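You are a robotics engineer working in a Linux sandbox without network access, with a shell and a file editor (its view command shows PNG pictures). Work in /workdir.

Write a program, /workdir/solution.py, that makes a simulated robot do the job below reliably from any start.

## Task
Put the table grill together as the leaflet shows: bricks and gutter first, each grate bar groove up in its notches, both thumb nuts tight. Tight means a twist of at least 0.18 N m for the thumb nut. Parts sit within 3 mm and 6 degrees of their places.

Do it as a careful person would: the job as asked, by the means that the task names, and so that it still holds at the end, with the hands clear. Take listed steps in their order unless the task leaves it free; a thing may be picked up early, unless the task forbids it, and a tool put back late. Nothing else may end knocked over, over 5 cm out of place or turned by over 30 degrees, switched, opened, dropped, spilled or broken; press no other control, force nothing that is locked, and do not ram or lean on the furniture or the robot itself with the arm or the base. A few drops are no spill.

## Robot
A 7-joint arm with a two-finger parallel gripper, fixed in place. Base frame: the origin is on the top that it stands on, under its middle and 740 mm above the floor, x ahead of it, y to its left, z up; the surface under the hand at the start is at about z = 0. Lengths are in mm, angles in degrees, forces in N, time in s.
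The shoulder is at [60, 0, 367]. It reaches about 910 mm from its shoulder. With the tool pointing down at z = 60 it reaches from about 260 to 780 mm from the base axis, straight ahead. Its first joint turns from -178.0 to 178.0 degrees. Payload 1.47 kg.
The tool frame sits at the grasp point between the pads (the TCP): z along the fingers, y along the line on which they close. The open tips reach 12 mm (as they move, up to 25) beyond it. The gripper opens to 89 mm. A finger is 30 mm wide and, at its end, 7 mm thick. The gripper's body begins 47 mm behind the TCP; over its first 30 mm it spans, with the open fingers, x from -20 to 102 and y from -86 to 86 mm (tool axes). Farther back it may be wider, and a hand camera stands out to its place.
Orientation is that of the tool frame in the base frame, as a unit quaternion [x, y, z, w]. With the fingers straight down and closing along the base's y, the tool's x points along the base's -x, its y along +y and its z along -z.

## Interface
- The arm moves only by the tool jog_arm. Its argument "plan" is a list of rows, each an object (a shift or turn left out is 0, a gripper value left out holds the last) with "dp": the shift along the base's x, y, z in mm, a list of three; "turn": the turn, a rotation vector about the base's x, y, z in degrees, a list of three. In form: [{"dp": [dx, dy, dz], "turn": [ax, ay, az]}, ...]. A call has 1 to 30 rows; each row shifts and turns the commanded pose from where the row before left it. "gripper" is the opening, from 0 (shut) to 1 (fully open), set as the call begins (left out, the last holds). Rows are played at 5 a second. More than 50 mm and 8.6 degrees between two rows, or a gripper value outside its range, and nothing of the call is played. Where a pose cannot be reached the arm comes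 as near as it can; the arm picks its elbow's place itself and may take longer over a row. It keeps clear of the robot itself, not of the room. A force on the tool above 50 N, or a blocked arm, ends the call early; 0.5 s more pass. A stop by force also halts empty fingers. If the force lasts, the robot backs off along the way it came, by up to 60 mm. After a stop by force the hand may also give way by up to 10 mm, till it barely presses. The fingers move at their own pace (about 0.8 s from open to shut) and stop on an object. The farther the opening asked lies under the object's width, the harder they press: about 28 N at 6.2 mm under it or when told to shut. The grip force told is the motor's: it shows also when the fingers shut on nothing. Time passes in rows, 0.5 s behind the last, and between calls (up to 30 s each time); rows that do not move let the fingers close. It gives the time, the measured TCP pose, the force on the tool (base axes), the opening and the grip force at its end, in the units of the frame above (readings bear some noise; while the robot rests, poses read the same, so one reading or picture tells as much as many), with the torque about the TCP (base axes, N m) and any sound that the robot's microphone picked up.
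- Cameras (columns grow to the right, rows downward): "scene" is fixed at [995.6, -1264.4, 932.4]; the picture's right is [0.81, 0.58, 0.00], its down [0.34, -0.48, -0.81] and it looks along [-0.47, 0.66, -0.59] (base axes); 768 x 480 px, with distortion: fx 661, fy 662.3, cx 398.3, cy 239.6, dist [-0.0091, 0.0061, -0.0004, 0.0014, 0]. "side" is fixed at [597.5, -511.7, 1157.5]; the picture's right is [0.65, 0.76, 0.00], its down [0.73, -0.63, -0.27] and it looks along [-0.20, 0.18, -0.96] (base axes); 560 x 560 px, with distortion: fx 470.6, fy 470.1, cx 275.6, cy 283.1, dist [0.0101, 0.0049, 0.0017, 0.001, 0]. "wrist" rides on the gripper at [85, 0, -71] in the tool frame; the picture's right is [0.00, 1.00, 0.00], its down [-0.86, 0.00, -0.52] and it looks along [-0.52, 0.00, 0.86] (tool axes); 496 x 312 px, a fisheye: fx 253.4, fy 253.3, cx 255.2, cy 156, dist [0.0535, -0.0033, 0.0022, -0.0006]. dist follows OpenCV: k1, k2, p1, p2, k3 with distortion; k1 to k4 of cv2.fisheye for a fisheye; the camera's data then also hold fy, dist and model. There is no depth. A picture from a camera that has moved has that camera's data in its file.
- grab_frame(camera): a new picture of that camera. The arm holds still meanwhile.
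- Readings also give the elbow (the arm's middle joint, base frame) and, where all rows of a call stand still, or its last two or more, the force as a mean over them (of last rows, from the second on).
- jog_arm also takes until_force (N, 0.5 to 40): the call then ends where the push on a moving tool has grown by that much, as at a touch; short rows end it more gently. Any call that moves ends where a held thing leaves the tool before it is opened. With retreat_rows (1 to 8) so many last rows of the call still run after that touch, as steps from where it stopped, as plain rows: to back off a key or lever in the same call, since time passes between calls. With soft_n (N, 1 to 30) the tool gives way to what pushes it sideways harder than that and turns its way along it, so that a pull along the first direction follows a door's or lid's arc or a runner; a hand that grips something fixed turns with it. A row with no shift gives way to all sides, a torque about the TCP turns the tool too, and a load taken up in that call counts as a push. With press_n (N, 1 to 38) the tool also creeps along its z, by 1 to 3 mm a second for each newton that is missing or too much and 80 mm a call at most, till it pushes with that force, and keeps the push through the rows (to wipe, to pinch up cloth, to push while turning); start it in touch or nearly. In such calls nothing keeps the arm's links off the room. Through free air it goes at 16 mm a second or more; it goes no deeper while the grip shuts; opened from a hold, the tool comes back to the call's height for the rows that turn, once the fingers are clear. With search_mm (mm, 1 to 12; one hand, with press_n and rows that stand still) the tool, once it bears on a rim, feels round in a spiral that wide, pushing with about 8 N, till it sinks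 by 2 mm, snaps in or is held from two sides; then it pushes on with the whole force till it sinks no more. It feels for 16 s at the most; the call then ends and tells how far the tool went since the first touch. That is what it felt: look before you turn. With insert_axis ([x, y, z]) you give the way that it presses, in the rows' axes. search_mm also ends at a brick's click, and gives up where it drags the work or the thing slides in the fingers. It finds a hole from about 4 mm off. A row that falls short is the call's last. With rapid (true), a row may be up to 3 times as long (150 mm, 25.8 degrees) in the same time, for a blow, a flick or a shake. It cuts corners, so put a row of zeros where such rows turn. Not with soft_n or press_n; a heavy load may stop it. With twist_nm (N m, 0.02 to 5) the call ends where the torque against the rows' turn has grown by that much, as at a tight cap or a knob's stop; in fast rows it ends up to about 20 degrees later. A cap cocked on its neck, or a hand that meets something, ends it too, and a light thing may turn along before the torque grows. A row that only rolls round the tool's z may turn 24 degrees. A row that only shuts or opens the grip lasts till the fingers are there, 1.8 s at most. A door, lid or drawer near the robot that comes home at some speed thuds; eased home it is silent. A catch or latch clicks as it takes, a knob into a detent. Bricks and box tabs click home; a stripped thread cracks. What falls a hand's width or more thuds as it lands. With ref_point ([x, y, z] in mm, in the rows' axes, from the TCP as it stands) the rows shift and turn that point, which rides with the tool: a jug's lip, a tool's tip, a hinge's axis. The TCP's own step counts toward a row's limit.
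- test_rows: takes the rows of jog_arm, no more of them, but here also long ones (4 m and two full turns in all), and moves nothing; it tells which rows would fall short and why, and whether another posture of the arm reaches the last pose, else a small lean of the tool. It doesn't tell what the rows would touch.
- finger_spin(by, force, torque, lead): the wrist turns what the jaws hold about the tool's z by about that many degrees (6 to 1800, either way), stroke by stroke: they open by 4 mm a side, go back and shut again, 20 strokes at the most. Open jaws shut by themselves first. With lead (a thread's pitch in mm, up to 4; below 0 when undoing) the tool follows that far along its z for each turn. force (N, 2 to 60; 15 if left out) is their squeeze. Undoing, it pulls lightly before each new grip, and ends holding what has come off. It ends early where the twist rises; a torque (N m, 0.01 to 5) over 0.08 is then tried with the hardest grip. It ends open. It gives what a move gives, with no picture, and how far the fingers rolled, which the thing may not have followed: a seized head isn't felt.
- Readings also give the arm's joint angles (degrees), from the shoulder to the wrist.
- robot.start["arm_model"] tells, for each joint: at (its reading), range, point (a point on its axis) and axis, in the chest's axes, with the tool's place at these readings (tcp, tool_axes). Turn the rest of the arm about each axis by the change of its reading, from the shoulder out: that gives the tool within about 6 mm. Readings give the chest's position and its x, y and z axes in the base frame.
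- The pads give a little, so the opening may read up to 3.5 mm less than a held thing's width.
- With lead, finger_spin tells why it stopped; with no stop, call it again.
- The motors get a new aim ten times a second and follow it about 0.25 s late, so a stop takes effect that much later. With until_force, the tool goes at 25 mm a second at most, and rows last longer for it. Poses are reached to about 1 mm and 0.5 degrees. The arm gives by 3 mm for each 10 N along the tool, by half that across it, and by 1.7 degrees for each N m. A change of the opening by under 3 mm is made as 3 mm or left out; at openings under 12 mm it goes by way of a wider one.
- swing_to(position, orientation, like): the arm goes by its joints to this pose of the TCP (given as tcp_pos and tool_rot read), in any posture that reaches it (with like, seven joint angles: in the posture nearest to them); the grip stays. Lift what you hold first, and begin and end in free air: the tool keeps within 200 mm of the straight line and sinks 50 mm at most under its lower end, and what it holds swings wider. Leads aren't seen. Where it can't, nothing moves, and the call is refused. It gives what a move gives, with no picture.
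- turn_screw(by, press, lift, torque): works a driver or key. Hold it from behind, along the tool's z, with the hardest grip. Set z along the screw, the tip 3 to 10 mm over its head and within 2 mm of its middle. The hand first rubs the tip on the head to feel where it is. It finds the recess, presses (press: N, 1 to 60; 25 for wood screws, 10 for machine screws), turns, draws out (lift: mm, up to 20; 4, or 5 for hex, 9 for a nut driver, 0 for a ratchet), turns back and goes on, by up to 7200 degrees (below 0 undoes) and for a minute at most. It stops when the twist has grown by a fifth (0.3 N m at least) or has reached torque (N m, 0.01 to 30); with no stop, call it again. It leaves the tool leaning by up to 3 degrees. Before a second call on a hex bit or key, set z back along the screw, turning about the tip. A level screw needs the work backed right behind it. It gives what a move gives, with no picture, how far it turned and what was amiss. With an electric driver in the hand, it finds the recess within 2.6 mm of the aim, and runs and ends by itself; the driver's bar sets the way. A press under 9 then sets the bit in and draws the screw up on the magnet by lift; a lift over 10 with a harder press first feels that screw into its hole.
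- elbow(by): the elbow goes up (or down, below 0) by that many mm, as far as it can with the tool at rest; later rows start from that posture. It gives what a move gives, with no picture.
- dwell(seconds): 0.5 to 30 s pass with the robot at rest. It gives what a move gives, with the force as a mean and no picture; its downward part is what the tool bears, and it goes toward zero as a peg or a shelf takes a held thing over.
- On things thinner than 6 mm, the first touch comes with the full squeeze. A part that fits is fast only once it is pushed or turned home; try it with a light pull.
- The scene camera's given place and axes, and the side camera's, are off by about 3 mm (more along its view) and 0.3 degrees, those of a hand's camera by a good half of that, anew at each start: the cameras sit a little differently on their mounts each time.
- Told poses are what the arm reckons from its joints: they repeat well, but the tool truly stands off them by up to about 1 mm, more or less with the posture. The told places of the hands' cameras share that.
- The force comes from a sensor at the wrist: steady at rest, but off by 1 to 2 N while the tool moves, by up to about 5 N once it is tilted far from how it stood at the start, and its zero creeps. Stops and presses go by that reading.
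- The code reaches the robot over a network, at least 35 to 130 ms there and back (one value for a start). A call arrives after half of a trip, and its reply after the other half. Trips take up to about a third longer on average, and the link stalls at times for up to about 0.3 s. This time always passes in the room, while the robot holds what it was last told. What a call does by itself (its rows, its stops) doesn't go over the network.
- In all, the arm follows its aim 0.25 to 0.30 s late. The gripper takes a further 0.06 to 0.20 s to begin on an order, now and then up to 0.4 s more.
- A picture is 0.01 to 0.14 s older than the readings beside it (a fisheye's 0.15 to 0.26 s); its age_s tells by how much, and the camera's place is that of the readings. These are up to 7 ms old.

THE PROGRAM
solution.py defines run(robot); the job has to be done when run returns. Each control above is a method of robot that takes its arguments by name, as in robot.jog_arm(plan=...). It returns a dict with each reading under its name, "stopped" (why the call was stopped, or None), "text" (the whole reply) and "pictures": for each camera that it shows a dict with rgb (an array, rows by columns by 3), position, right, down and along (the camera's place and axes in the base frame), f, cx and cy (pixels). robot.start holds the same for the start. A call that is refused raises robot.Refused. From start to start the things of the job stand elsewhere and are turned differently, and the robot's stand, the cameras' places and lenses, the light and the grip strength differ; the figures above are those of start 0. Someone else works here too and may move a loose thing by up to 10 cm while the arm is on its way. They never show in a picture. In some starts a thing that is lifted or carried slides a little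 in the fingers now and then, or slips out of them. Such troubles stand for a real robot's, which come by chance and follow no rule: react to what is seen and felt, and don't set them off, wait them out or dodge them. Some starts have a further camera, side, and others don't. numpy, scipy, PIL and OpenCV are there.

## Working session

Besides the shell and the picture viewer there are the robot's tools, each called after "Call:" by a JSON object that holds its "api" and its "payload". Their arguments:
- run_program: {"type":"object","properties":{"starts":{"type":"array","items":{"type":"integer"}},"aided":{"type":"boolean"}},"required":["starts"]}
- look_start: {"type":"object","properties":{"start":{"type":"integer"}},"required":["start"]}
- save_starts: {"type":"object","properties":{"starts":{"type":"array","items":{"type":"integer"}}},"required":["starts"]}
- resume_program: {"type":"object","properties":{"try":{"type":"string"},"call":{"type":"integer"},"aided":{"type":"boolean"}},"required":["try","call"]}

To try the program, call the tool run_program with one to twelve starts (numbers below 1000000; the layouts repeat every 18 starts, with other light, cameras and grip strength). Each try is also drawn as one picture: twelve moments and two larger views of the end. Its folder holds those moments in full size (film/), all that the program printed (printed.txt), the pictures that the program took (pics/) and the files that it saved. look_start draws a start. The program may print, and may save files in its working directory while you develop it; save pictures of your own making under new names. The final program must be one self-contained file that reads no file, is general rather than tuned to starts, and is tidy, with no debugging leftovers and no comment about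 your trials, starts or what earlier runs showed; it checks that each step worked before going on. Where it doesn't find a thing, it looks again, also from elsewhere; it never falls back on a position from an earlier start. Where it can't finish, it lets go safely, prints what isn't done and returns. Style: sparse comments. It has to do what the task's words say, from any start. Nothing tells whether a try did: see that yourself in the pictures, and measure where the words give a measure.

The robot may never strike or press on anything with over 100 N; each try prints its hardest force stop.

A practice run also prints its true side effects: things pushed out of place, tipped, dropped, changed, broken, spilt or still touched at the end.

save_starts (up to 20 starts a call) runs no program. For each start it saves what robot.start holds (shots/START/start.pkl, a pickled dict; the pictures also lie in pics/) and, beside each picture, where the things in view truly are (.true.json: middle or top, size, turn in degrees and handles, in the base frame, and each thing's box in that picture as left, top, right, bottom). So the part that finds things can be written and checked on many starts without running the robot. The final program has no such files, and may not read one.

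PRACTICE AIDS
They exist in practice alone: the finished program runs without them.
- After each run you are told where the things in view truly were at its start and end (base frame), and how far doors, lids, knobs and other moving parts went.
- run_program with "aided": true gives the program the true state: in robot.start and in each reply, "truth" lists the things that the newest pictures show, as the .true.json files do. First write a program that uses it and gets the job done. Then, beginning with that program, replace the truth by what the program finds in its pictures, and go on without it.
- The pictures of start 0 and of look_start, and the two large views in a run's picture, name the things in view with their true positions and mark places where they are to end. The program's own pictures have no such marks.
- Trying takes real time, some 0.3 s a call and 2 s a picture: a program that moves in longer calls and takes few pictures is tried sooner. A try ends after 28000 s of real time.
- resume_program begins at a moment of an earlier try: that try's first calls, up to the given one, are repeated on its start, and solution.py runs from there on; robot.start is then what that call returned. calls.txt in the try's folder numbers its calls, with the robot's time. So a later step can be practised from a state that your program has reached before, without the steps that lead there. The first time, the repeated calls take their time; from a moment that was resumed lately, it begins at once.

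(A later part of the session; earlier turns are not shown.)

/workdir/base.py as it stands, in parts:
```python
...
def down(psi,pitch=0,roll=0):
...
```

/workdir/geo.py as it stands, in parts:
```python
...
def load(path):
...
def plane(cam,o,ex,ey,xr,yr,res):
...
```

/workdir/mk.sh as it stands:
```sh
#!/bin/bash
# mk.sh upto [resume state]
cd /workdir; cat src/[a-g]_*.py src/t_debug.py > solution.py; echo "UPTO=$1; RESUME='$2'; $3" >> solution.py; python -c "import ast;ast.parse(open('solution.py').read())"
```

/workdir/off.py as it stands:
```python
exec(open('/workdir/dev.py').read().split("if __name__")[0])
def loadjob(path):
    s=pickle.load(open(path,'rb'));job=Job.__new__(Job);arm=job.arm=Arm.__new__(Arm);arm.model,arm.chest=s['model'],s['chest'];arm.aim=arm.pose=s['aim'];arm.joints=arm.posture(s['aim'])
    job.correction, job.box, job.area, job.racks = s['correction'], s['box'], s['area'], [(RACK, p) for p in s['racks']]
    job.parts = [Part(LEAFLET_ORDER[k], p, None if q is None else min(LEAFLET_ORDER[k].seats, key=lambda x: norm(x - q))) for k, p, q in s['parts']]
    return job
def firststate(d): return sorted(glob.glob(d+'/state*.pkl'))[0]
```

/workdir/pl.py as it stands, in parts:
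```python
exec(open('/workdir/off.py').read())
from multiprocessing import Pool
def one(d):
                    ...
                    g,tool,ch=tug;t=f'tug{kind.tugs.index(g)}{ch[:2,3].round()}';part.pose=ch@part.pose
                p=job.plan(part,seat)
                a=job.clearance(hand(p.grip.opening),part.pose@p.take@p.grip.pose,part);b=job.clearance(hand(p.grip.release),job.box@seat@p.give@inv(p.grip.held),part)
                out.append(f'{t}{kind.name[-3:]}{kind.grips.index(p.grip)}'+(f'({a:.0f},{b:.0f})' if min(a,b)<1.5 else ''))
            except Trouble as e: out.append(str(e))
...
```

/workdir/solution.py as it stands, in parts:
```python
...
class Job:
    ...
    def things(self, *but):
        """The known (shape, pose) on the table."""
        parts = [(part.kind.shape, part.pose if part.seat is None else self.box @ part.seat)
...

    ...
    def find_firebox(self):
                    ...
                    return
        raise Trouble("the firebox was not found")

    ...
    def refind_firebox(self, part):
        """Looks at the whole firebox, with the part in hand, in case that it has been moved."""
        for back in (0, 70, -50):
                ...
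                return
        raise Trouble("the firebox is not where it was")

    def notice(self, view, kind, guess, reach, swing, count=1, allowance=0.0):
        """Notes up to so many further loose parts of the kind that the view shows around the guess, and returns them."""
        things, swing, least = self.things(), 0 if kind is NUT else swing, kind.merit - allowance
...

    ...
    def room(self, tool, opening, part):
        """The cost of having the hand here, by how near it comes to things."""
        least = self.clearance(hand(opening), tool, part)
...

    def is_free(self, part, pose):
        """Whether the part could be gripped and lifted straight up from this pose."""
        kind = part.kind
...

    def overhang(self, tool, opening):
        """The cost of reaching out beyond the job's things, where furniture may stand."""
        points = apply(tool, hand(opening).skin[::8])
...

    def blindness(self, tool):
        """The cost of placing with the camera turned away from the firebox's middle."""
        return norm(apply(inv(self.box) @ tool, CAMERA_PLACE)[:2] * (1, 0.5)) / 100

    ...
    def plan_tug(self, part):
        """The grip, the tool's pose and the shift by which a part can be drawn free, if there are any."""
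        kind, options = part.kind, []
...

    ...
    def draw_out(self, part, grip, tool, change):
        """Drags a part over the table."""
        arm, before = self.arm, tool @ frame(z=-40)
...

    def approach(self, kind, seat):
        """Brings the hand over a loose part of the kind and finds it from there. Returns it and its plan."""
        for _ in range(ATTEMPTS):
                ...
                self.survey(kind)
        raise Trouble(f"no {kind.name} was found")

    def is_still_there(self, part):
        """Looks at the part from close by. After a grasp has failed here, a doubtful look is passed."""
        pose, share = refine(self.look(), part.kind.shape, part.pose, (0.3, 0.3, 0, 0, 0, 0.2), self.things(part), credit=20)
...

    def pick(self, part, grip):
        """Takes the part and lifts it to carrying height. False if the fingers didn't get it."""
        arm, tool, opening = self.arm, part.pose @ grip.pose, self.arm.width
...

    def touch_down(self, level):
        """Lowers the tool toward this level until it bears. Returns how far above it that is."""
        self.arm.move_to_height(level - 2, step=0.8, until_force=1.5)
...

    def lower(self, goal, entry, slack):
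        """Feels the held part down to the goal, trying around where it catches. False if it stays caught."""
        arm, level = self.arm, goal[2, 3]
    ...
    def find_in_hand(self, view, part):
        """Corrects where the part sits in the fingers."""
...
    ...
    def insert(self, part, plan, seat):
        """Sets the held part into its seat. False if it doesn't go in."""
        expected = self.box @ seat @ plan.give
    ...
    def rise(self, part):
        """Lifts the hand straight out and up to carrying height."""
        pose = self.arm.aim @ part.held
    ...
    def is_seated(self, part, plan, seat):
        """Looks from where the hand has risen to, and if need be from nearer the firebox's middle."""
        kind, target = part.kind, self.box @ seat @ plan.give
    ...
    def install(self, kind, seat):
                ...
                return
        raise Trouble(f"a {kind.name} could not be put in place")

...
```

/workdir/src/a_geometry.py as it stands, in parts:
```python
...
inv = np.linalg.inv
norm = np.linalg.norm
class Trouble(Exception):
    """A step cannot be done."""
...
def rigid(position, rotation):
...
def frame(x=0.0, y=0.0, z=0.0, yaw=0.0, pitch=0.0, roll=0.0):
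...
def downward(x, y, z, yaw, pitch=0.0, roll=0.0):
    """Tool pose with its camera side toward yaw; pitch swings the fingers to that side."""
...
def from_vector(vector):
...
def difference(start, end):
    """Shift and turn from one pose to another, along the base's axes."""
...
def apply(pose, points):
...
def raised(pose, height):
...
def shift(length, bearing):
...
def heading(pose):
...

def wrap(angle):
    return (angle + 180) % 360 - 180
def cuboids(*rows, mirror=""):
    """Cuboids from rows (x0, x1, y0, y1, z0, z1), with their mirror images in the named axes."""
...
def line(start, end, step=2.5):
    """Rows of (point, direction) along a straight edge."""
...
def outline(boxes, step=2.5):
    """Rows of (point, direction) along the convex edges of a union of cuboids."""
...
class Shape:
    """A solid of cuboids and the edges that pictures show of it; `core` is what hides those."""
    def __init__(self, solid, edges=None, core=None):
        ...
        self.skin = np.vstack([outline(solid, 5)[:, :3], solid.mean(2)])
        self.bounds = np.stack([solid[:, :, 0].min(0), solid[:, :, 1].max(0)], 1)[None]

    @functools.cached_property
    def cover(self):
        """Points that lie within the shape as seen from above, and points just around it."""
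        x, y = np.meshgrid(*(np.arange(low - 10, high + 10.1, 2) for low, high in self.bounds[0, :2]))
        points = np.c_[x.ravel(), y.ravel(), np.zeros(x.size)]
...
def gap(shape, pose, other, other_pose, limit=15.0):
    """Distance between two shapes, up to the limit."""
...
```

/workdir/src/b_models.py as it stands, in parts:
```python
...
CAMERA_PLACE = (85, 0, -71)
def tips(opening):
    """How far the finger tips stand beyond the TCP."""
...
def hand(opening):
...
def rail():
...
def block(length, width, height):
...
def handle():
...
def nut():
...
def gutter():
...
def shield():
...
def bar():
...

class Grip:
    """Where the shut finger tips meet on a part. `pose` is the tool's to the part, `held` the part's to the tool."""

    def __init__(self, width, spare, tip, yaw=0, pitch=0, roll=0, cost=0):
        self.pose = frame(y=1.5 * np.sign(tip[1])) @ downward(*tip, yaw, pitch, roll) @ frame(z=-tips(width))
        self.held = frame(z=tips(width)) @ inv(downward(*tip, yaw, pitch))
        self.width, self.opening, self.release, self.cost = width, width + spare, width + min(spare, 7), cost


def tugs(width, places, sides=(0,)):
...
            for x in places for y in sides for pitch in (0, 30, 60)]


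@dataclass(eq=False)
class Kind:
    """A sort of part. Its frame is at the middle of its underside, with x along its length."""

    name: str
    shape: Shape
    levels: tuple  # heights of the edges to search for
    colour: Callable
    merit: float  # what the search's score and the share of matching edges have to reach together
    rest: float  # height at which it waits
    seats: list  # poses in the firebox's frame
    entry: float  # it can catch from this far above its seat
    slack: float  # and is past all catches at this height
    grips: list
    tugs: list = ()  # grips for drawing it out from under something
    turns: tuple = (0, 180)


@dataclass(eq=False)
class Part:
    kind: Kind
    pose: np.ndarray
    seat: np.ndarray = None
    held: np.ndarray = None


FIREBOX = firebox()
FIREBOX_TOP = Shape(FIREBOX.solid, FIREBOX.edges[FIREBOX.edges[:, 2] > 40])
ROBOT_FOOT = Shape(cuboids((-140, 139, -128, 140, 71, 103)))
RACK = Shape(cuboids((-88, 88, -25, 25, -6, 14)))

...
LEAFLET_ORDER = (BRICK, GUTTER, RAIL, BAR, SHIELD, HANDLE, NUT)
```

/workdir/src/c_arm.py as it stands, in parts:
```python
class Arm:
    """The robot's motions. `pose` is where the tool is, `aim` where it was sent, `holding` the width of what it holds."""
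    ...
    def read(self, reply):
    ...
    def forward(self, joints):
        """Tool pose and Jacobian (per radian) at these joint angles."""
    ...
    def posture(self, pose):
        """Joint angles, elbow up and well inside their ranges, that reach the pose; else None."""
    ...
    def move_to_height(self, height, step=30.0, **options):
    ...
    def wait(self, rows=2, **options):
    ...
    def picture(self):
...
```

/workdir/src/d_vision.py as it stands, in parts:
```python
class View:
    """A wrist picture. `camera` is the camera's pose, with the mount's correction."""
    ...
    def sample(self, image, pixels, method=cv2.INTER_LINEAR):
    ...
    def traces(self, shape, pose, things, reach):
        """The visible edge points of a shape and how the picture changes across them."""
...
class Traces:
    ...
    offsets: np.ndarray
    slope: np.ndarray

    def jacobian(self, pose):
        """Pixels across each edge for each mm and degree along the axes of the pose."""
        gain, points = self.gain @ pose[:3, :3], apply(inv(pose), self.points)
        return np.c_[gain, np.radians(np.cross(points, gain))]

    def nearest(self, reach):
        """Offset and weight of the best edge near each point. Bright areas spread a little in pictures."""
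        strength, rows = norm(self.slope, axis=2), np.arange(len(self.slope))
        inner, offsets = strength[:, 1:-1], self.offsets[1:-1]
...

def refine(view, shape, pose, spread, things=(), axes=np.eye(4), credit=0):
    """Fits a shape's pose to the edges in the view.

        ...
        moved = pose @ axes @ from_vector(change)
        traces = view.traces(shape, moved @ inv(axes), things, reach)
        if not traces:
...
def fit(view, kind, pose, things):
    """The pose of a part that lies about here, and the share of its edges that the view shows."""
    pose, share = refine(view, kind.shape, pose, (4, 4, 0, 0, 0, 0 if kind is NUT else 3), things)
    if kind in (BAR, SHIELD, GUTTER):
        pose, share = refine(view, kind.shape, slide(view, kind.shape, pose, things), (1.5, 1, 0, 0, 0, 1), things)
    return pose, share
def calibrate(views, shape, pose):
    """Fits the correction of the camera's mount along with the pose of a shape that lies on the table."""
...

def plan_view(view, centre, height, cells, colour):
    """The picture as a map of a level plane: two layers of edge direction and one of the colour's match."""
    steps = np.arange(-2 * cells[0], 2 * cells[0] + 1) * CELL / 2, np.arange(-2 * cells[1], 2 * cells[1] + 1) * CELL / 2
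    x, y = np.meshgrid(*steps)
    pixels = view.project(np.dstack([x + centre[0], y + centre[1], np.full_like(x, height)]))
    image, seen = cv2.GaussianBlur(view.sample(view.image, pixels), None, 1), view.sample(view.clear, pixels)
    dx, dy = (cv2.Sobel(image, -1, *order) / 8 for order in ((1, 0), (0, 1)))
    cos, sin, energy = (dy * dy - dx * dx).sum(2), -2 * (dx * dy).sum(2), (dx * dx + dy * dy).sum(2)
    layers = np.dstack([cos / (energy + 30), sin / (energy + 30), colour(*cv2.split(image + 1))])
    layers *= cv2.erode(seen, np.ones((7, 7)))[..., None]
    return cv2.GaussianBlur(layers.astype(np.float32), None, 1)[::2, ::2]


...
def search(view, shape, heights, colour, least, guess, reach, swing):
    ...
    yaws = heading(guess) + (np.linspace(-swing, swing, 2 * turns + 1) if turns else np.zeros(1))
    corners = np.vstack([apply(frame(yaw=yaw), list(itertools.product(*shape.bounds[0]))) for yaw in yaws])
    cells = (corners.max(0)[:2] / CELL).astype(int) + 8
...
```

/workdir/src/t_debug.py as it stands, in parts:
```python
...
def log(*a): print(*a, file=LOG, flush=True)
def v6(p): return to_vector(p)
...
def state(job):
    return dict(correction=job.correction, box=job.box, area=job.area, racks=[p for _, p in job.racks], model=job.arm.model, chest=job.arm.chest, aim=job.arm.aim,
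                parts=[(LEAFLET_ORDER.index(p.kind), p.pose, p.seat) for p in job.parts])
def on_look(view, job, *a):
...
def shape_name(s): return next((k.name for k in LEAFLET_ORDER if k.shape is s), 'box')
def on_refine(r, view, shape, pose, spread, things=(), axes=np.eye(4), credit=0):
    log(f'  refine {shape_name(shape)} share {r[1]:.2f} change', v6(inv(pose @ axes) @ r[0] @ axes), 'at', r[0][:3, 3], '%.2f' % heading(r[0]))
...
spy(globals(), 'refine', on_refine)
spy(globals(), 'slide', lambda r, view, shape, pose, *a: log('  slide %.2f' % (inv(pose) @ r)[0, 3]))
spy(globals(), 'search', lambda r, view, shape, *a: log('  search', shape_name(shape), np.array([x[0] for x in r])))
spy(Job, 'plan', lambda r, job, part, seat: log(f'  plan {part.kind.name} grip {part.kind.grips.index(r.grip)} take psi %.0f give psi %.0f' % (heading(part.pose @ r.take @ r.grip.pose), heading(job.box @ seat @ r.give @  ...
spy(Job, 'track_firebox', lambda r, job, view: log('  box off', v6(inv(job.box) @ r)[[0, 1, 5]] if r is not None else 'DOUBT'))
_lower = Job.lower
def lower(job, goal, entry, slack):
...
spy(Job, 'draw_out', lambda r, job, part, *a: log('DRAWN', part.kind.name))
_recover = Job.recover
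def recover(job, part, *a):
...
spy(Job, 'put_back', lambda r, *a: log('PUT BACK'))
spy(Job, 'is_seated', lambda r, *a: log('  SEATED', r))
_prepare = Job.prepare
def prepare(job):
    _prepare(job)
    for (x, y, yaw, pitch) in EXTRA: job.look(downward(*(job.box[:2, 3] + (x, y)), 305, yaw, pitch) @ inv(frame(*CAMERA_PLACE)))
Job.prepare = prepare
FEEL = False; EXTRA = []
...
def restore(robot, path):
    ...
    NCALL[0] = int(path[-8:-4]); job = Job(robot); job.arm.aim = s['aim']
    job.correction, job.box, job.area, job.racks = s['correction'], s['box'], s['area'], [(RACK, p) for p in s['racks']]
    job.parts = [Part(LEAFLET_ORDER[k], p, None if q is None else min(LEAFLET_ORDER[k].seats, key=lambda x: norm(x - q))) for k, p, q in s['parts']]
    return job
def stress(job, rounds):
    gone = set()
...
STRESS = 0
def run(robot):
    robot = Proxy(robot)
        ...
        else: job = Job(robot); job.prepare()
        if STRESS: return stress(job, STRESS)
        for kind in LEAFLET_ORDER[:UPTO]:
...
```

```bash
cd /workdir && cp -r src src_old027 && cat > ed.py <<'E'
def sub(p,*pairs):
    p='/workdir/src/'+p;s=open(p).read()
    for a,b in zip(pairs[::2],pairs[1::2]):
        assert s.count(a)==1,(p,a,s.count(a)); s=s.replace(a,b)
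    open(p,'w').write(s)
def cut(p,a,b,new):
    p='/workdir/src/'+p;s=open(p).read();assert s.count(a)==1,(a,s.count(a));i=s.index(a);j=s.index(b,i+1) if b else len(s)
    open(p,'w').write(s[:i]+new+s[j:])
E
python - <<'E'
from ed import *
sub('a_geometry.py','''def wrap(angle):''','''def tilt(pose):
    return np.degrees(np.arccos(np.clip(pose[2, 2], -1, 1)))


def wrap(angle):''',
'''        self.bounds = np.stack([solid[:, :, 0].min(0), solid[:, :, 1].max(0)], 1)[None]
''','''        self.bounds = np.stack([solid[:, :, 0].min(0), solid[:, :, 1].max(0)], 1)[None]
        self.corners = np.array(list(itertools.product(*self.bounds[0])))

    def bottom(self, pose):
        return apply(pose, self.skin)[:, 2].min()
''')
cut('b_models.py','class Grip:','@dataclass(eq=False)\nclass Part','''class Grip:
    """Where the shut finger tips meet on a part. `pose` is the tool's to the part, `held` the part's to the tool.

    A grip with a `lie` is given in that frame, and is meant for a part that has fallen.
    """

    def __init__(self, width, spare, tip, yaw=0, pitch=0, roll=0, cost=0, lie=None):
        base, aside = np.eye(4) if lie is None else lie, 1.5 * np.sign(tip[1]) * (yaw == 0)
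        self.pose = base @ frame(y=aside) @ downward(*tip, yaw, pitch, roll) @ frame(z=-tips(width))
        self.held = frame(z=tips(width)) @ inv(base @ downward(*tip, yaw, pitch))
        self.width, self.opening, self.release = width, min(width + spare, 88), width + min(spare, 7)
        self.cost, self.lie = cost, lie


def tugs(width, places, sides=(0,)):
    return [Grip(width, 10, (x, y, 4 + 15.5 * np.sin(np.radians(pitch))), pitch=pitch, cost=pitch / 10 + abs(x) / 40)
            for x in places for y in sides for pitch in (0, 30, 60)]


def teeth_grips():
    """Grips by which a flat rail can be taken from the table and held upright."""
    grips = []
    for yaw, pitch in itertools.product((90, -90), (25, 32, 40)):
        angle = np.radians(pitch)
        y, z = 15.5 * np.cos(angle) - 2, 20.7 + 5 * np.tan(angle) - 15.5 * np.sin(angle)
        grips.append(Grip(72, 8, (0, y * np.sign(yaw), z), yaw, -pitch, lie=np.eye(4)))
    return grips


@dataclass(eq=False)
class Kind:
    """A sort of part. Its frame is at the middle of its underside, with x along its length."""

    name: str
    shape: Shape
    levels: tuple  # heights of the edges to search for
    colour: Callable
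    merit: float  # what the search's score and the share of matching edges have to reach together
    rest: float  # height at which it waits
    seats: list  # poses in the firebox's frame
    entry: float  # it can catch from this far above its seat
    slack: float  # and is past all catches at this height
    grips: list
    tugs: list = ()  # grips for drawing it out from under something
    turns: tuple = (0, 180)
    marks: np.ndarray = None  # edges that tell which side is up
    reversible: bool = False

    @property
    def size(self):
        return self.shape.bounds[0, :, 1] * (2, 2, 1)

    def rolled(self, pose, angle):
        return pose @ frame(z=self.size[2] / 2, roll=angle) @ frame(z=-self.size[2] / 2)

    @functools.cached_property
    def lies(self):
        """For each way to lay it down, the frame at the middle of what is then its underside, and its size there."""
        turns = Rotation.create_group("O").as_matrix().round()
        return [(rigid((0, 0, self.size[2] / 2), turn) @ frame(z=-size[2] / 2), size)
                for turn, size in zip(turns, self.size @ np.abs(turns))]

    @functools.cached_property
    def fetching_grips(self):
        grips = []
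        for lie, (length, width, height) in self.lies:
            for share, pitch, (depth, spare) in itertools.product((0, -0.15, 0.15, -0.3, 0.3), (0, 20, 40),
                                                                  ((14, 16), (14, 10), (7, 10))):
                z = max(height - depth, 1.2) + 15.5 * np.sin(np.radians(pitch))
                cost = abs(share) * length / 10 + pitch / 20 + (30 - depth - spare) / 4 + (width > length)
                if width < 78:
                    grips.append(Grip(width, spare, (share * length, 0, z), pitch=pitch, cost=cost, lie=lie))
        return grips

    @functools.cached_property
    def tipping_grips(self):
        """Grips that hold it both lying and stood on its end."""
        return [Grip(width, spare, (12, 0, max(13.5, height - 6)), pitch=50, cost=(22 - spare) / 5, lie=lie)
                for lie, (length, width, height) in self.lies if width < 78 and length > 2 * height
                for spare in (22, 12)]


''')
cut('b_models.py','RACK = Shape','LEAFLET_ORDER','''RAIL_RACK = Shape(cuboids((-88, 88, -25, 25, -6, 14)))
BAR_RACK = Shape(cuboids((50, 70, -30, 30, -12, 0), mirror="x"))

BRICK = Kind("firebrick", block(74, 54, 22), (22,), creamy, 1.9, 0,
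             [frame(x, 0, 29.5) for x in (0, -79.4, 79.4)], 5.5, 2.8,
             [Grip(54, spare, (0, 0, height), cost=(12 - spare + height - 10) / 4)
              for spare in (12, 7) for height in (10, 14.5)], tugs(54, (0, -20, -35, 20, 35)), reversible=True)
GUTTER = Kind("fat gutter", gutter(), (22,), silvery, 1.8, 0, [frame(0, -116, 46)], 12, 6,
              [Grip(2.5, 10, (0, side * 11.75, 9), roll=roll, cost=abs(roll) / 3)
               for side in (-1, 1) for roll in (0, -5, 5)], tugs(2.5, (-45, -90, 45, 90), (-11.75, 11.75)),
              marks=np.vstack([line((-117, y, 22), (117, y, 22)) for y in (-10.5, 10.5)]))
RAIL = Kind("notched rail", rail(), (29, 20), golden, 1.35, 6, [frame(0, y, 64) for y in (-65, 25)], 22, 6,
            [Grip(72, 8, (0, 0, 21.4), yaw=90)])
BAR = Kind("grate bar", bar(), (16,), silvery, 1.6, 12, [frame(x, -20, 84, 90) for x in range(-105, 106, 30)], 9, 2.5,
           [Grip(16, 10, (0, 0, z), pitch=pitch, cost=pitch / 5) for z, pitch in ((8.5, 0), (10, 15), (12.5, 30))],
           marks=outline(cuboids((-41, 41, -3, 3, -5, 0))))
SHIELD = Kind("wind shield", shield(), (85,), silvery, 1.85, 6, [frame(0, 87.5, 65)], 35, 6,
              [Grip(8, 14, (x, 0, 70), cost=abs(x) / 4) for x in (0, -30, 30)])
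HANDLE = Kind("handle", handle(), (24,), reddish, 1.9, 0, [frame(x, 0, 76, 90) for x in (-163.5, 163.5)], 40, 6,
              [Grip(24, spare, (0, 0, 9), cost=(14 - spare) / 4) for spare in (14, 7)], tugs(24, (0, -25, -45, 25, 45)),
              reversible=True)
NUT = Kind("thumb nut", nut(), (16,), creamy, 2.1, 0, [frame(x, 0, 100) for x in (-163.5, 163.5)], 16, 9,
           [Grip(25.5, spare, (0, 0, 4), cost=(13 - spare) / 4) for spare in (13, 8)], tugs(25.5, (-8, 0, 8)),
           tuple(range(0, 360, 30)), reversible=True)
''')
E
cat > src/e_job.py <<'E'


CARRY_HEIGHT = 155
ATTEMPTS = 8
FIRST_LOOKS = ((290, -330, 0), (420, -120, 0), (250, -520, -90))
# Camera places (x and y from the firebox, yaw, pitch) and what tends to lie there.
LOOKOUTS = (
    ((260, -90, 0, 20), (BRICK, NUT)),
    ((260, 190, 0, 20), (NUT, HANDLE, BRICK)),
    ((175, 290, 0, 10), (RAIL, GUTTER, SHIELD, HANDLE)),
    ((80, 390, 90, 10), (RAIL, GUTTER, SHIELD, HANDLE)),
    ((80, -320, -90, 20), (BAR,)),
)
FURTHER_LOOKOUTS = ((260, 290, 0, 20), (130, 350, 90, 10), (150, 230, 0, 10), (170, 0, 0, 10), (260, -120, 0, 20),
                    (170, -300, -90, 20), (0, -340, -90, 20))
SIDE_LOOKS = ((-20, -100), (-20, 100), (80, 25), (-100, -30), (-110, 70), (-120, -110), (-190, 0), (-200, 110))
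# Places before the firebox, in its frame, where a fallen part can be laid down.
BENCH = [frame(x, y, 0, yaw) for x in (-110, -50, 10) for y in (-195, -235) for yaw in range(0, 360, 30)]
NUDGES = [shift(0.55 * np.sqrt(k + 1), 137.5 * k) for k in range(1, 19)]
SAG = 4.5  # how far a part may slide down in the fingers


class Workplace:
    """What is known of the things on the table, and the looks that tell it."""

    def __init__(self, robot):
        self.arm = Arm(robot)
        self.correction = np.eye(4)
        self.box = None
        self.area = None
        self.parts, self.racks, self.misses = [], [], []

    def things(self, *but, box=None):
        """The known (shape, pose) on the table."""
        box = self.box if box is None else box
        parts = [(part.kind.shape, part.pose if part.seat is None else box @ part.seat)
                 for part in self.parts if part not in but]
        return [(FIREBOX, box), *parts, (ROBOT_FOOT, np.eye(4))]

    def loose(self, kind):
        return [part for part in self.parts if part.kind is kind and part.seat is None]

    def missing(self, kind):
        return len(kind.seats) - sum(part.kind is kind for part in self.parts)

    def missed(self, pose):
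        """How often a grasp has failed on a part in this pose."""
        return sum(norm(miss[:3, 3] - pose[:3, 3]) < 4 for miss, _ in self.misses)

    def clearance(self, shape, pose, part, limit=5):
        """How near a shape comes to things other than the part, up to the limit."""
        near = [thing for thing in self.things(part) + self.racks if norm(thing[1][:2, 3] - pose[:2, 3]) < 350]
        return min([gap(shape, pose, *thing, limit) for thing in near], default=limit)

    def inset(self, shape, pose):
        """How far a shape lies within the area of the job's things."""
        points = apply(pose, shape.corners)[:, :2]
        return min((points - self.area[:, 0]).min(), (self.area[:, 1] - points).min())

    def overhang(self, tool, opening):
        """The cost of reaching out beyond the job's things, where furniture may stand."""
        points = apply(tool, hand(opening).skin[::8])
        return max(0, (self.area[:, 0] - points[:, :2]).max() - 50, (points[:, :2] - self.area[:, 1]).max() - 40) / 5

    def aloft(self, tool, rise=0.0):
        """The tool's pose, raised: clear of the robot's foot, and leaning in from the table's end."""
        x, y, z = tool[:3, 3]
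        lean = frame(roll=np.clip((y - self.box[1, 3] - 290) / 4.3, 0, 20))
        return rigid((max(x, 305) if abs(y) < 190 else x, y, z + rise), (lean @ tool)[:3, :3])

    def look(self, pose=None):
        if pose is not None:
            self.arm.swing(pose)
        self.arm.wait()
        return View(self.arm.picture(), self.arm.pose, self.arm.width, self.correction)

    def look_around(self, spot, yaw):
        """Up to three views of a spot from different sides."""
        views = []
        self.arm.grip(12.5)
        for x, y in SIDE_LOOKS:
            camera = frame(*spot[:2], 0, yaw) @ downward(x, y, 310, 0, min(20 - x / 5, 35))
            tool = self.aloft(camera @ inv(frame(*CAMERA_PLACE)))
            if len(views) < 3 and self.overhang(tool, 12.5) < 4 and self.arm.posture(tool) is not None:
                views.append(self.look(tool))
        return views

    def find_firebox(self):
        for swing, (x, y, yaw) in itertools.product((30, 180), FIRST_LOOKS):
            view = self.look(downward(x, y, 250, yaw))
            for _, pose in search(view, FIREBOX, (100, 76, 35), dark, 0.25, frame(x, y, 0, 90), 120, swing)[:1]:
                turned = [downward(*(pose[:2, 3] + 35 * np.array(corner)), 250, yaw)
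                          for corner, yaw in (((1, -1), 90), ((1, 1), -90), ((1, 0), 180))]
                views = [view] + [self.look(tool) for tool in turned]
                correction, self.box = calibrate(views, FIREBOX, pose)
                if all(refine([each], FIREBOX, self.box, (1, 1, 0, 0, 0, 0.5))[1] > 0.5 for each in views):
                    self.correction = correction
                    return
        raise Trouble("the firebox was not found")

    def fit_firebox(self, view, guess, spread):
        return refine([view], FIREBOX_TOP, guess, (spread, spread, 0, 0, 0, spread / 2), self.things(box=guess)[1:])

    def refind_firebox(self, part):
        """Looks at the whole firebox, with the part in hand, in case that it has been moved."""
        for ahead in (0, 70, -50):
            view = self.look(downward(*self.box[:2, 3], 270, heading(self.arm.aim)) @ frame(ahead))
            part.pose = view.tool @ part.held
            guesses = [guess for reach, swing in ((20, 8), (110, 25))
                       for _, guess in search(view, FIREBOX_TOP, (100, 76), dark, 0, self.box, reach, swing)[:1]]
            pose, share = max((self.fit_firebox(view, guess, 4) for guess in (self.box, *guesses)), key=lambda fit: fit[1])
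            if share > 0.5:
                self.box = pose if norm(difference(self.box, pose)) > 2 else self.box
                return
        raise Trouble("the firebox is not where it was")

    def notice(self, view, kind, guess, reach, swing, count=1, allowance=0.0):
        """Notes up to so many further loose parts of the kind that the view shows around the guess, and returns them."""
        things, swing, least = self.things(), 0 if kind is NUT else swing, kind.merit - allowance
        candidates, found = [], []
        for score, pose in search(view, kind.shape, kind.levels, kind.colour, least - 1, guess, reach, swing):
            if any(gap(kind.shape, pose, *thing) < -3 for thing in things):
                continue
            pose, share = fit(view, kind, pose, things)
            if score + share > least and share > 0.5 - allowance and self.missed(pose) < 3:
                candidates.append((score + share, pose))
        for _, pose in sorted(candidates, key=lambda candidate: -candidate[0]):
            if len(found) < count and all(gap(kind.shape, pose, *thing) > -1 for thing in self.things()):
                found.append(Part(kind, pose))
                self.parts.append(found[-1])
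        return found

    def survey(self, *kinds):
        further = [(place, LEAFLET_ORDER) for place in FURTHER_LOOKOUTS]
        for (x, y, yaw, pitch), likely in (*LOOKOUTS, *further):
            wanted = [kind for kind in likely if kind in kinds and self.missing(kind)]
            camera = downward(*(self.box[:2, 3] + (x, y)), 305, yaw, pitch)
            tool = camera @ inv(frame(*CAMERA_PLACE))
            if not wanted or self.arm.posture(tool) is None:
                continue
            view = self.look(tool)
            for kind in wanted:
                guess = frame(*apply(camera, (-150, 0, 250))[:2], kind.rest, 90 * (kind is BAR))
                swing = 90 if kind in (BRICK, HANDLE) or likely is LEAFLET_ORDER else 30
                self.notice(view, kind, guess, 230, swing, self.missing(kind))

    def prepare(self):
        self.find_firebox()
        self.survey(*LEAFLET_ORDER)
        self.racks = [(rack, part.pose) for kind, rack in ((RAIL, RAIL_RACK), (SHIELD, RAIL_RACK), (BAR, BAR_RACK))
                      for part in self.loose(kind)]
        points = np.vstack([apply(pose, shape.skin) for shape, pose in self.things()[:-1]])
        self.area = np.c_[points.min(0), points.max(0)][:2]


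@dataclass
class Plan:
    """How to move a part: by which grip, from which of its equal poses, and to which pose in the firebox's frame."""

    grip: Grip
    take: np.ndarray
    goal: np.ndarray


class Planner(Workplace):
    """Chooses grips and poses that keep the hand clear of things."""

    def above(self, tool, kind, pose):
        """The tool's pose for carrying a part over this pose."""
        return self.aloft(tool, CARRY_HEIGHT - kind.shape.bottom(pose))

    def vantage(self, tool, kind, pose):
        """The tool's pose, moved on until the camera stands beyond the near end of the part."""
        beyond = apply(inv(tool) @ pose, kind.shape.corners)[:, 0].max() + 5 - CAMERA_PLACE[0]
        further = tool @ frame(max(beyond, 0))
        return tool if self.arm.posture(further) is None else further

    def posture_above(self, tool, kind, pose):
        """The arm's posture above this pose of the tool; None unless both are in reach."""
        return None if self.arm.posture(tool) is None else self.arm.posture(self.above(tool, kind, pose))

    def room(self, tool, opening, part):
        """The cost of having the hand here, by how near it comes to things."""
        if tilt(tool) < 113 or hand(opening).bottom(tool) < 0.3:
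            return np.inf
        least = self.clearance(hand(opening), tool, part)
        return 5 - least + 4 * max(0, 1.5 - least) + self.overhang(tool, opening)

    def blindness(self, tool):
        """The cost of placing with the camera turned away from the firebox's middle."""
        return norm(apply(inv(self.box) @ tool, CAMERA_PLACE)[:2] * (1, 0.5)) / 100

    def takes(self, part, pose, grips, turns):
        """The costs, grips and equal poses for taking the part from a pose, best first."""
        options = []
        for grip, yaw in itertools.product(grips, turns):
            take = pose @ frame(yaw=yaw)
            tool = take @ grip.pose
            failures = sum(norm(difference(tool, miss)) < 10 for _, miss in self.misses if grip.lie is not None)
            options.append((grip.cost + self.room(tool, grip.opening, part) + 8 * failures, grip, take))
        return sorted(options, key=lambda option: option[0])

    def can_take(self, part, pose, grips):
        return any(cost < 12 and self.posture_above(pose @ grip.pose, part.kind, pose) is not None
                   for cost, grip, _ in self.takes(part, pose, grips, (0,)))

    def plan(self, part, grips, turns, goals, limit=np.inf, suits=lambda pose: True):
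        """The cheapest way to bring the part to one of the goals for its grip, if any is cheaper than the limit."""
        @functools.cache
        def gives(grip):
            tools = [(self.box @ goal @ inv(grip.held), goal) for goal in goals(grip)]
            options = [(self.room(tool, grip.release, part) + self.blindness(tool), tool, goal) for tool, goal in tools]
            return sorted(options, key=lambda option: option[0])

        def travel(start, end):
            way = (self.arm.forward(joints)[0] for joints in np.linspace(start, end, 7)[1:-1])
            return abs(end[6] - start[6]) / 200 + max(self.overhang(tool, 40) for tool in way) / 2

        best = None
        for cost, grip, take in self.takes(part, part.pose, grips, turns):
            if cost >= limit or (start := self.posture_above(take @ grip.pose, part.kind, take)) is None:
                continue
            cost += travel(self.arm.joints, start)
            for more, tool, goal in gives(grip):
                if cost + more >= limit or (end := self.posture_above(tool, part.kind, self.box @ goal)) is None:
                    continue
                more += travel(start, end)
                if cost + more < limit and suits(self.box @ goal):
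                    limit, best = cost + more, Plan(grip, take, goal)
        return best

    def plan_seating(self, part, seat, grips, turns, limit=np.inf):
        goals = [seat @ frame(yaw=yaw) for yaw in part.kind.turns]
        return self.plan(part, grips, turns, lambda grip: goals, limit)

    def is_free(self, part, pose):
        """Whether the part could be gripped and lifted straight up from this pose."""
        kind = part.kind
        return (all(self.clearance(kind.shape, raised(pose, height), part) > 4 for height in range(15, 120, 15))
                and any(self.clearance(hand(grip.opening), pose @ frame(yaw=yaw) @ grip.pose, part) > 1.5
                        for grip in kind.grips for yaw in kind.turns))

    def plan_tug(self, part):
        """The grip, the tool's pose and the shift by which a part can be drawn free, if there are any."""
        kind, options = part.kind, []
        for cost, grip, take in self.takes(part, part.pose, kind.tugs, kind.turns):
            before = take @ grip.pose @ frame(z=-35)
            if cost < np.inf and self.posture_above(before, kind, take) is not None:
                options.append((cost + self.room(before, grip.opening, part), grip, take @ grip.pose))
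        for _, grip, tool in sorted(options, key=lambda option: option[0])[:2]:
            for length, bearing in itertools.product(range(20, 141, 20), range(0, 360, 30)):
                way = [shift(each, bearing) for each in range(10, length + 11, 10)]
                if (self.inset(kind.shape, way[-1] @ part.pose) > -15
                        and all(self.is_free(part, step @ part.pose) for step in way[-2:])
                        and all(self.clearance(kind.shape, step @ part.pose, part) > 2
                                and self.clearance(hand(grip.opening), step @ tool, part) > 0 for step in way)):
                    return grip, tool, way[-1]
        return None


class Handler(Planner):
    """Takes parts up and puts them down."""

    def draw_out(self, part, grip, tool, change):
        """Drags a part over the table."""
        arm, before = self.arm, tool @ frame(z=-35)
        high = self.above(before, part.kind, part.pose)
        arm.grip(grip.opening)
        arm.swing(high)
        if arm.move(before, step=5, until_force=8) and arm.move(tool, step=3, until_force=5):
            arm.grip(0)
            arm.move(change @ raised(tool, 1), step=3, until_force=8)
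            part.pose = frame(*(arm.pose - tool)[:2, 3]) @ part.pose
            arm.grip(grip.opening)
        arm.move(arm.aim @ frame(z=-35))
        arm.move(high)

    def is_still_there(self, part):
        """Looks at the part from close by. After a grasp has failed here, a doubtful look is passed."""
        pose, share = refine([self.look()], part.kind.shape, part.pose, (0.3, 0.3, 0, 0, 0, 0.2), self.things(part),
                             credit=20)
        return share > 0.4 and norm(difference(part.pose, pose)) < 3 or self.missed(part.pose) > 0

    def pick(self, part, grip):
        """Takes the part and lifts it to carrying height. False if the fingers didn't get it."""
        arm, tool, fallen = self.arm, part.pose @ grip.pose, grip.lie is not None
        high = self.above(tool, part.kind, part.pose)
        taken = (arm.move(raised(tool, 30), step=5, until_force=8) and (fallen or self.is_still_there(part))
                 and arm.move(tool, step=3, until_force=5))
        if taken:
            arm.grip(0)
            taken = -2 - 2 * fallen < arm.width - grip.width < 2 + 5 * fallen
        if taken:
            arm.holding = arm.width
            part.held = frame(*apply(inv(arm.pose), tool[:3, 3]) * (1, 0, 1)) @ grip.held
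            taken = arm.move(raised(tool, 40), step=5, until_force=9) if fallen else arm.move(raised(tool, 24), step=8)
            if not taken:
                arm.move(tool, step=3, until_force=9)
        if not taken:
            self.misses.append((part.pose, tool))
            arm.grip(grip.opening)
            arm.move_to_height(max(arm.aim[2, 3], tool[2, 3] + 30))
        arm.move(high)
        return taken

    def touch_down(self, level):
        """Lowers the tool toward this level until it bears. Returns how far above it that is."""
        self.arm.move_to_height(level - 2, step=0.8, until_force=1.5)
        return self.arm.pose[2, 3] - level

    def lower(self, goal, entry, slack):
        """Feels the held part down to the goal, trying around where it catches. False if it stays caught."""
        arm, level = self.arm, goal[2, 3]
        arm.move(raised(goal, entry + 20))
        arm.move(raised(goal, entry + SAG + 3), step=2.5, until_force=2)
        centre, nudges, lowest = arm.aim, iter(NUDGES), np.inf
        while (height := self.touch_down(level)) > slack:
            arm.move_to_height(level + height + 3)
            if height < lowest - 2.5:
                centre, nudges, lowest = arm.aim, iter(NUDGES), height
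                continue
            nudge = next(nudges, None)
            aside = centre if nudge is None else nudge @ centre
            arm.move(raised(aside, arm.aim[2, 3] - centre[2, 3]), step=1, until_force=3)
            if nudge is None:
                return self.touch_down(level) < slack + SAG
        return True

    def rise(self, part):
        """Lifts the hand straight out and up to carrying height."""
        arm, tool = self.arm, self.arm.aim
        high = self.above(tool, part.kind, tool @ part.held)
        if high[2, 3] > tool[2, 3] + 10:
            arm.move_to_height(min(high[2, 3], tool[2, 3] + part.kind.entry + 20), step=10)
            arm.move(high)

    def let_go(self, part, opening):
        self.arm.grip(opening)
        self.rise(part)

    def put_down(self, part, grip, pose):
        """Brings the held part to this pose on the table or in its rack."""
        arm, tool = self.arm, pose @ inv(part.held)
        self.rise(part)
        arm.swing(self.above(tool, part.kind, pose))
        self.lower(tool, 15, 10)
        arm.move_to_height(tool[2, 3] - 4, step=0.8, until_force=3)
        part.pose = pose
        self.let_go(part, grip.release if grip.lie is None else grip.opening)

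    def hover(self, part, plan):
        part.pose = plan.take
        self.arm.grip(plan.grip.opening)
        self.arm.swing(self.above(plan.take @ plan.grip.pose, part.kind, plan.take))

    def transfer(self, part, plan):
        """Moves a fallen part to its goal on the table. False if the fingers didn't get it."""
        self.hover(part, plan)
        taken = self.pick(part, plan.grip)
        if taken:
            self.put_down(part, plan.grip, self.box @ plan.goal)
        return taken

    def find_in_hand(self, view, part):
        """Corrects where the part sits in the fingers."""
        spread = {RAIL: (0, 0.3, 2, 0.5, 0.1, 0.5), BRICK: (1, 0.3, 2, 0.1, 0.2, 0.3), HANDLE: (1, 0.3, 1, 0.1, 0.2, 0.3),
                  NUT: (0, 0.3, 0.5, 0.1, 0.2, 0.3)}.get(part.kind, (0.2, 0.3, 0.5, 0.1, 0.1, 0.3))
        part.pose, _ = refine([view], part.kind.shape, view.tool @ part.held, spread, axes=inv(part.held))
        part.held = inv(view.tool) @ part.pose

    def insert(self, part, goal):
        """Sets the held part into its seat. False if it doesn't go in."""
        kind = part.kind
        view = self.look(self.above(self.box @ goal @ inv(part.held), kind, self.box @ goal))
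        self.find_in_hand(view, part)
        box, share = self.fit_firebox(view, self.box, 0.5)
        if share < 0.55 or norm(difference(self.box, box)) > 1.5:
            self.refind_firebox(part)
            box = self.box
            self.arm.swing(self.above(box @ goal @ inv(part.held), kind, box @ goal))
        return self.lower(box @ goal @ inv(part.held), kind.entry, kind.slack)

    def tighten(self):
        arm = self.arm
        arm.holding = None
        for _ in range(5):
            arm.read(arm.robot.finger_spin(by=900, torque=0.26, lead=1))
            arm.aim = arm.pose
            if arm.stopped:
                break

    def is_seated(self, part, goal):
        """Looks from where the hand has risen to, and if need be from nearer the firebox's middle."""
        kind, target = part.kind, self.box @ goal
        tool = self.vantage(self.arm.aim, kind, target)
        for share_of_way in (0, 0.3):
            view = self.look(frame(*share_of_way * (self.box[:2, 3] - apply(tool, CAMERA_PLACE)[:2])) @ tool)
            part.pose, share = refine([view], kind.shape, target, (2, 2, 0.5, 0.2, 0.2, 1), self.things(part))
            if share > 0.4 and norm(difference(target, part.pose)[:3]) < 3:
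                return True
        return False


class Job(Handler):
    """The leaflet's steps, and what to do when a part has fallen."""

    def approach(self, kind, seat):
        """Brings the hand over a loose part of the kind and finds it from there. Returns it and its plan."""
        for _ in range(ATTEMPTS):
            if not self.loose(kind):
                self.survey(kind)
            if not self.loose(kind):
                break
            part = max(self.loose(kind), key=lambda each: norm(each.pose[:2, 3]))
            if kind.tugs and not self.is_free(part, part.pose) and (tug := self.plan_tug(part)):
                self.draw_out(part, *tug)
                continue
            plan = self.plan_seating(part, seat, kind.grips, kind.turns)
            if plan is None:
                raise Trouble(f"a {kind.name} is out of reach")
            self.arm.grip(plan.grip.opening)
            view = self.look(self.vantage(self.above(plan.take @ plan.grip.pose, kind, plan.take), kind, plan.take))
            self.parts.remove(part)
            found = self.notice(view, kind, plan.take, 20, 8, allowance=0.3)
            if found and norm(difference(plan.take, found[0].pose)) < 8:
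                return found[0], plan
            if not found and not self.notice(view, kind, plan.take, 120, 90):
                self.survey(kind)
        raise Trouble(f"no {kind.name} was found")

    def carry(self, part, plan):
        """Takes the part to its seat and lets go of it there. False if it stays where it was."""
        home = part.pose
        try:
            if not self.pick(part, plan.grip) or not self.insert(part, plan.goal):
                return False
            if part.kind is NUT:
                self.tighten()
            self.let_go(part, plan.grip.release)
            return True
        finally:
            if self.arm.holding:
                self.put_down(part, plan.grip, home)

    def install(self, kind, seat):
        for _ in range(ATTEMPTS):
            part, plan = self.approach(kind, seat)
            if self.carry(part, plan) and self.is_seated(part, plan.goal):
                part.seat = seat
                return
        raise Trouble(f"a {kind.name} could not be put in place")
E
python - <<'E'
from ed import *
sub('d_vision.py','def refine(view, shape, pose, spread, things=(), axes=np.eye(4), credit=0):\n    """Fits a shape\'s pose to the edges in the view.','def refine(views, shape, pose, spread, things=(), axes=np.eye(4), credit=0):\n    """Fits a shape\'s pose to the edges in the views.',
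'traces = view.traces(shape, moved @ inv(axes), things, reach)','traces = Traces.joined(view.traces(shape, moved @ inv(axes), things, reach) for view in views)',
'''    slope: np.ndarray

''','''    slope: np.ndarray

    @classmethod
    def joined(cls, several):
        if several := [each for each in several if each]:
            points, gain, slope = map(np.concatenate, zip(*((each.points, each.gain, each.slope) for each in several)))
            return cls(points, gain, several[0].offsets, slope)
        return None

''',
'refine(view, kind.shape, pose, (4, 4','refine([view], kind.shape, pose, (4, 4','refine(view, kind.shape, slide','refine([view], kind.shape, slide',
'''    image, seen = cv2.GaussianBlur(view.sample(view.image, pixels), None, 1), view.sample(view.clear, pixels)
    dx, dy = (cv2.Sobel(image, -1, *order) / 8 for order in ((1, 0), (0, 1)))
    cos, sin, energy = (dy * dy - dx * dx).sum(2), -2 * (dx * dy).sum(2), (dx * dx + dy * dy).sum(2)
    layers = np.dstack([cos / (energy + 30), sin / (energy + 30), colour(*cv2.split(image + 1))])
    layers *= cv2.erode(seen, np.ones((7, 7)))[..., None]
    return cv2.GaussianBlur(layers.astype(np.float32), None, 1)[::2, ::2]
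''','''    return features(view.sample(view.image, pixels), view.sample(view.clear, pixels), colour)[::2, ::2]
''',
'''def plan_view(view, centre, height, cells, colour):
    """The picture as a map of a level plane: two layers of edge direction and one of the colour's match."""
''','''def features(image, seen, colour):
    """Two layers of edge direction and one of the colour's match."""
    image = cv2.GaussianBlur(image, None, 1)
    dx, dy = (cv2.Sobel(image, -1, *order) / 8 for order in ((1, 0), (0, 1)))
    cos, sin, energy = (dy * dy - dx * dx).sum(2), -2 * (dx * dy).sum(2), (dx * dx + dy * dy).sum(2)
    layers = np.dstack([cos / (energy + 30), sin / (energy + 30), colour(*cv2.split(image + 1))])
    layers *= cv2.erode(seen, np.ones((7, 7)))[..., None]
    return cv2.GaussianBlur(layers.astype(np.float32), None, 1)


def plan_view(view, centre, height, cells, colour):
    """The picture's features as a map of a level plane."""
''',
'list(itertools.product(*shape.bounds[0]))) for yaw','shape.corners) for yaw')
# debug layer
cut('t_debug.py','def on_refine','spy(globals(), \'slide\'','''def on_refine(r, views, shape, pose, spread, things=(), axes=np.eye(4), credit=0):
    if len(views) > 1: return
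    log(f'  refine {shape_name(shape)} share {r[1]:.2f} change', v6(inv(pose @ axes) @ r[0] @ axes), 'at', r[0][:3, 3], '%.2f' % heading(r[0]))
    pickle.dump((views[0].n, shape_name(shape), pose, r[0]), open('fits.pkl', 'ab'))
spy(globals(), 'refine', on_refine)
''')
cut('t_debug.py',"spy(Job, 'plan',",'_lower =','''spy(Job, 'plan', lambda r, job, part, grips, *a, **k: log(f'  plan {part.kind.name}', r and f'grip {grips.index(r.grip)} take psi %.0f give psi %.0f' % (heading(r.take @ r.grip.pose), heading(job.box @ r.goal @ r.grip.pose))))
spy(Job, 'refind_firebox', lambda r, job, part: log('  REFIND'))
''')
cut('t_debug.py','_recover = ',"spy(Job, 'is_seated'","spy(Job, 'put_down', lambda r, *a: log('PUT BACK'))\n")
sub('t_debug.py',"racks=[p for _, p in job.racks]","racks=[(s is BAR_RACK, p) for s, p in job.racks]","[(RACK, p) for p in s['racks']]","[(BAR_RACK if k else RAIL_RACK, p) for k, p in s['racks']]",
"    for (x, y, yaw, pitch) in EXTRA: job.look(downward(*(job.box[:2, 3] + (x, y)), 305, yaw, pitch) @ inv(frame(*CAMERA_PLACE)))\n","")
cut('t_debug.py','def stress(','def run(','''def drop(job, part, plan, rng):
    """Lets the held part fall somewhere on its way."""
    arm = job.arm; goal = job.above(job.box @ plan.goal @ inv(part.held), part.kind, job.box @ plan.goal); start = arm.aim
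    f = max(0, rng.uniform(-0.3, 1)); d = difference(start, goal)
    at = lambda f: rigid(start[:3, 3] + f * d[:3], from_vector(f * d)[:3, :3] @ start[:3, :3])
    j0, j1 = arm.posture(start), arm.posture(goal); at = lambda f: arm.forward(j0 + f * (j1 - j0))[0]
    arm.swing(at(max(0, f - 0.15))); arm.holding = None
    arm.move(at(min(1, f + 0.1)) @ frame(roll=rng.normal() * 6, pitch=rng.normal() * 3), gripper=min(1, (arm.width + 25) / 88))
    arm.wait(5)
def collect(job, count, rng):
    for kind in LEAFLET_ORDER:
        for seat in kind.seats:
            if any(p.seat is seat for p in job.parts): continue
            if SKIP[0] > 0: SKIP[0] -= 1; job.install(kind, seat); continue
            if count == 0: return
            count -= 1
            try:
                part, plan = job.approach(kind, seat)
                if not job.pick(part, plan.grip): continue
                drop(job, part, plan, rng)
            except Lost: pass
            except Trouble: log(traceback.format_exc()); continue
            fell = job.arm.pose @ part.held; job.parts.remove(part)
            views = job.look_around(fell[:3, 3], np.degrees(np.arctan2(fell[1, 3], fell[0, 3])))
            T = job.arm.robot.grab_frame(camera='scene').get('truth')
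            pickle.dump(dict(kind=LEAFLET_ORDER.index(kind), fell=fell, views=[v.n for v in views], truth=T), open(f'drop{NCALL[0]:04d}.pkl', 'wb'))
COLLECT = None; SKIP = [0]
''')
sub('t_debug.py','if STRESS: return stress(job, STRESS)','''if COLLECT:
            seed = int(abs(robot.start['pictures']['wrist']['rgb'].sum())); SKIP[0], count = COLLECT[int(round(job.box[0, 3] + job.box[1, 3])) % len(COLLECT)] if isinstance(COLLECT, list) else COLLECT
            return collect(job, count, np.random.default_rng(seed))''')
open('/workdir/off.py','w').write('''exec(open('/workdir/dev.py').read().split("if __name__")[0])
def loadjob(s):
    if isinstance(s,str): s=pickle.load(open(s,'rb'))
    job=Job.__new__(Job);arm=job.arm=Arm.__new__(Arm);arm.model,arm.chest=s['model'],s['chest'];arm.aim=arm.pose=s['aim'];arm.joints=arm.posture(s['aim']);job.misses=[]
    job.correction, job.box, job.area = s['correction'], s['box'], s['area']
    job.parts = [Part(LEAFLET_ORDER[k], p, None if q is None else min(LEAFLET_ORDER[k].seats, key=lambda x: norm(x - q))) for k, p, q in s['parts']]
    job.racks=[(BAR_RACK if r[0] else RAIL_RACK,r[1]) if isinstance(r,tuple) else (RAIL_RACK,r) for r in s['racks']]
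    if not any(isinstance(r,tuple) for r in s['racks']): job.racks+=[(BAR_RACK,p.pose) for p in job.loose(BAR)]
    return job
def firststate(d): return sorted(glob.glob(d+'/state*.pkl'))[0]
''')
s=open('/workdir/pl.py').read()
s=s.replace("job.plan(part,seat)","job.plan_seating(part,seat,kind.grips,kind.turns)").replace("part.pose@p.take@p.grip.pose","p.take@p.grip.pose").replace("job.box@seat@p.give@","job.box@p.goal@").replace("{kind.grips.index(p.grip)}'","{kind.grips.index(p.grip)}/{heading(job.box@p.goal@p.grip.pose):.0f}'")
open('/workdir/pl.py','w').write(s)
E
time python pl.py 025_start3[0369] 024_start29
```

```text
025_start30 ick1/-79 ick1/101 ick1/-79 tug21[50.  0.]ter3/-79 ail0/-169 ail0/-169 bar1/-169(1,-0) bar1/-169(2,-0) bar1/-169(2,-0) bar1/-169(1,-0) bar0/-169(2,1) bar0/-169(2,1) bar0/11(1,1) bar0/11(5,1) eld0/-79 dle0/-169 dle0/-169 nut0/-169 nut0/-79
025_start33 ick1/-91 ick1/89 ick1/-91 ter3/-91 ail0/179 ail0/179 bar2/179(1,-1) bar1/179(1,-0) bar1/179(2,-0) bar1/179(2,-0) bar0/179(2,1) bar0/179(2,1) bar0/-1(2,1) bar0/-1(5,1) eld0/-91 dle0/179 dle0/179 nut0/-1 nut0/-91
025_start36 ick1/-96 ick1/84 ick1/-96 tug18[50.  0.]ter5/-96 ail0/174 ail0/174 bar1/174(0,-0) bar1/174(2,-0) bar0/174(3,1) bar0/174(1,1) bar0/-6(1,1) bar0/-6(3,1) bar0/-6(1,1) bar0/-6(5,1) eld0/-96 dle0/174 dle0/174 nut0/174 nut0/-66
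025_start39 ick1/-94 ick1/86 ick1/-94 tug18[30.  0.]ter1/86 ail0/176 ail0/176 bar1/176(1,-0) bar1/176(1,-0) bar1/176(2,-0) bar1/176(2,-0) bar0/176(1,1) bar0/-4(2,1) bar0/-4(1,1) bar0/-4(5,1) eld0/-94 dle0/176 dle0/-4 nut0/-4 nut0/-94
024_start29 ick1/-93 ick1/87 ick1/-93 ter3/-93 ail0/177 ail0/177 bar1/177(2,-0) bar1/177(2,-0) bar1/177(1,-0) bar0/177(2,1) bar0/177(2,1) bar0/-3(2,1) bar0/-3(2,1) bar0/-3(5,1) eld2/-93 dle0/177 dle0/177 nut0/177 nut0/-63
real	0m9.838s
user	0m15.770s
sys	0m0.235s
```

```bash
cd /workdir && python - <<'E'
from ed import *
sub('t_debug.py',"COLLECT[int(round(job.box[0, 3] + job.box[1, 3])) % len(COLLECT)] if isinstance(COLLECT, list) else COLLECT","COLLECT[min(COLLECT, key=lambda k: norm(apply(job.box, (0, -20, 0))[:2] - k))]")
E
./mk.sh 7 '' 'COLLECT={(267,-361):(0,19),(274,-320):(6,13),(278,-290):(0,6),(255,-345):(10,9),(273,-298):(1,5),(288,-323):(4,8)}'; tail -1 solution.py
```

```text
UPTO=7; RESUME=''; COLLECT={(267,-361):(0,19),(274,-320):(6,13),(278,-290):(0,6),(255,-345):(10,9),(273,-298):(1,5),(288,-323):(4,8)}
```

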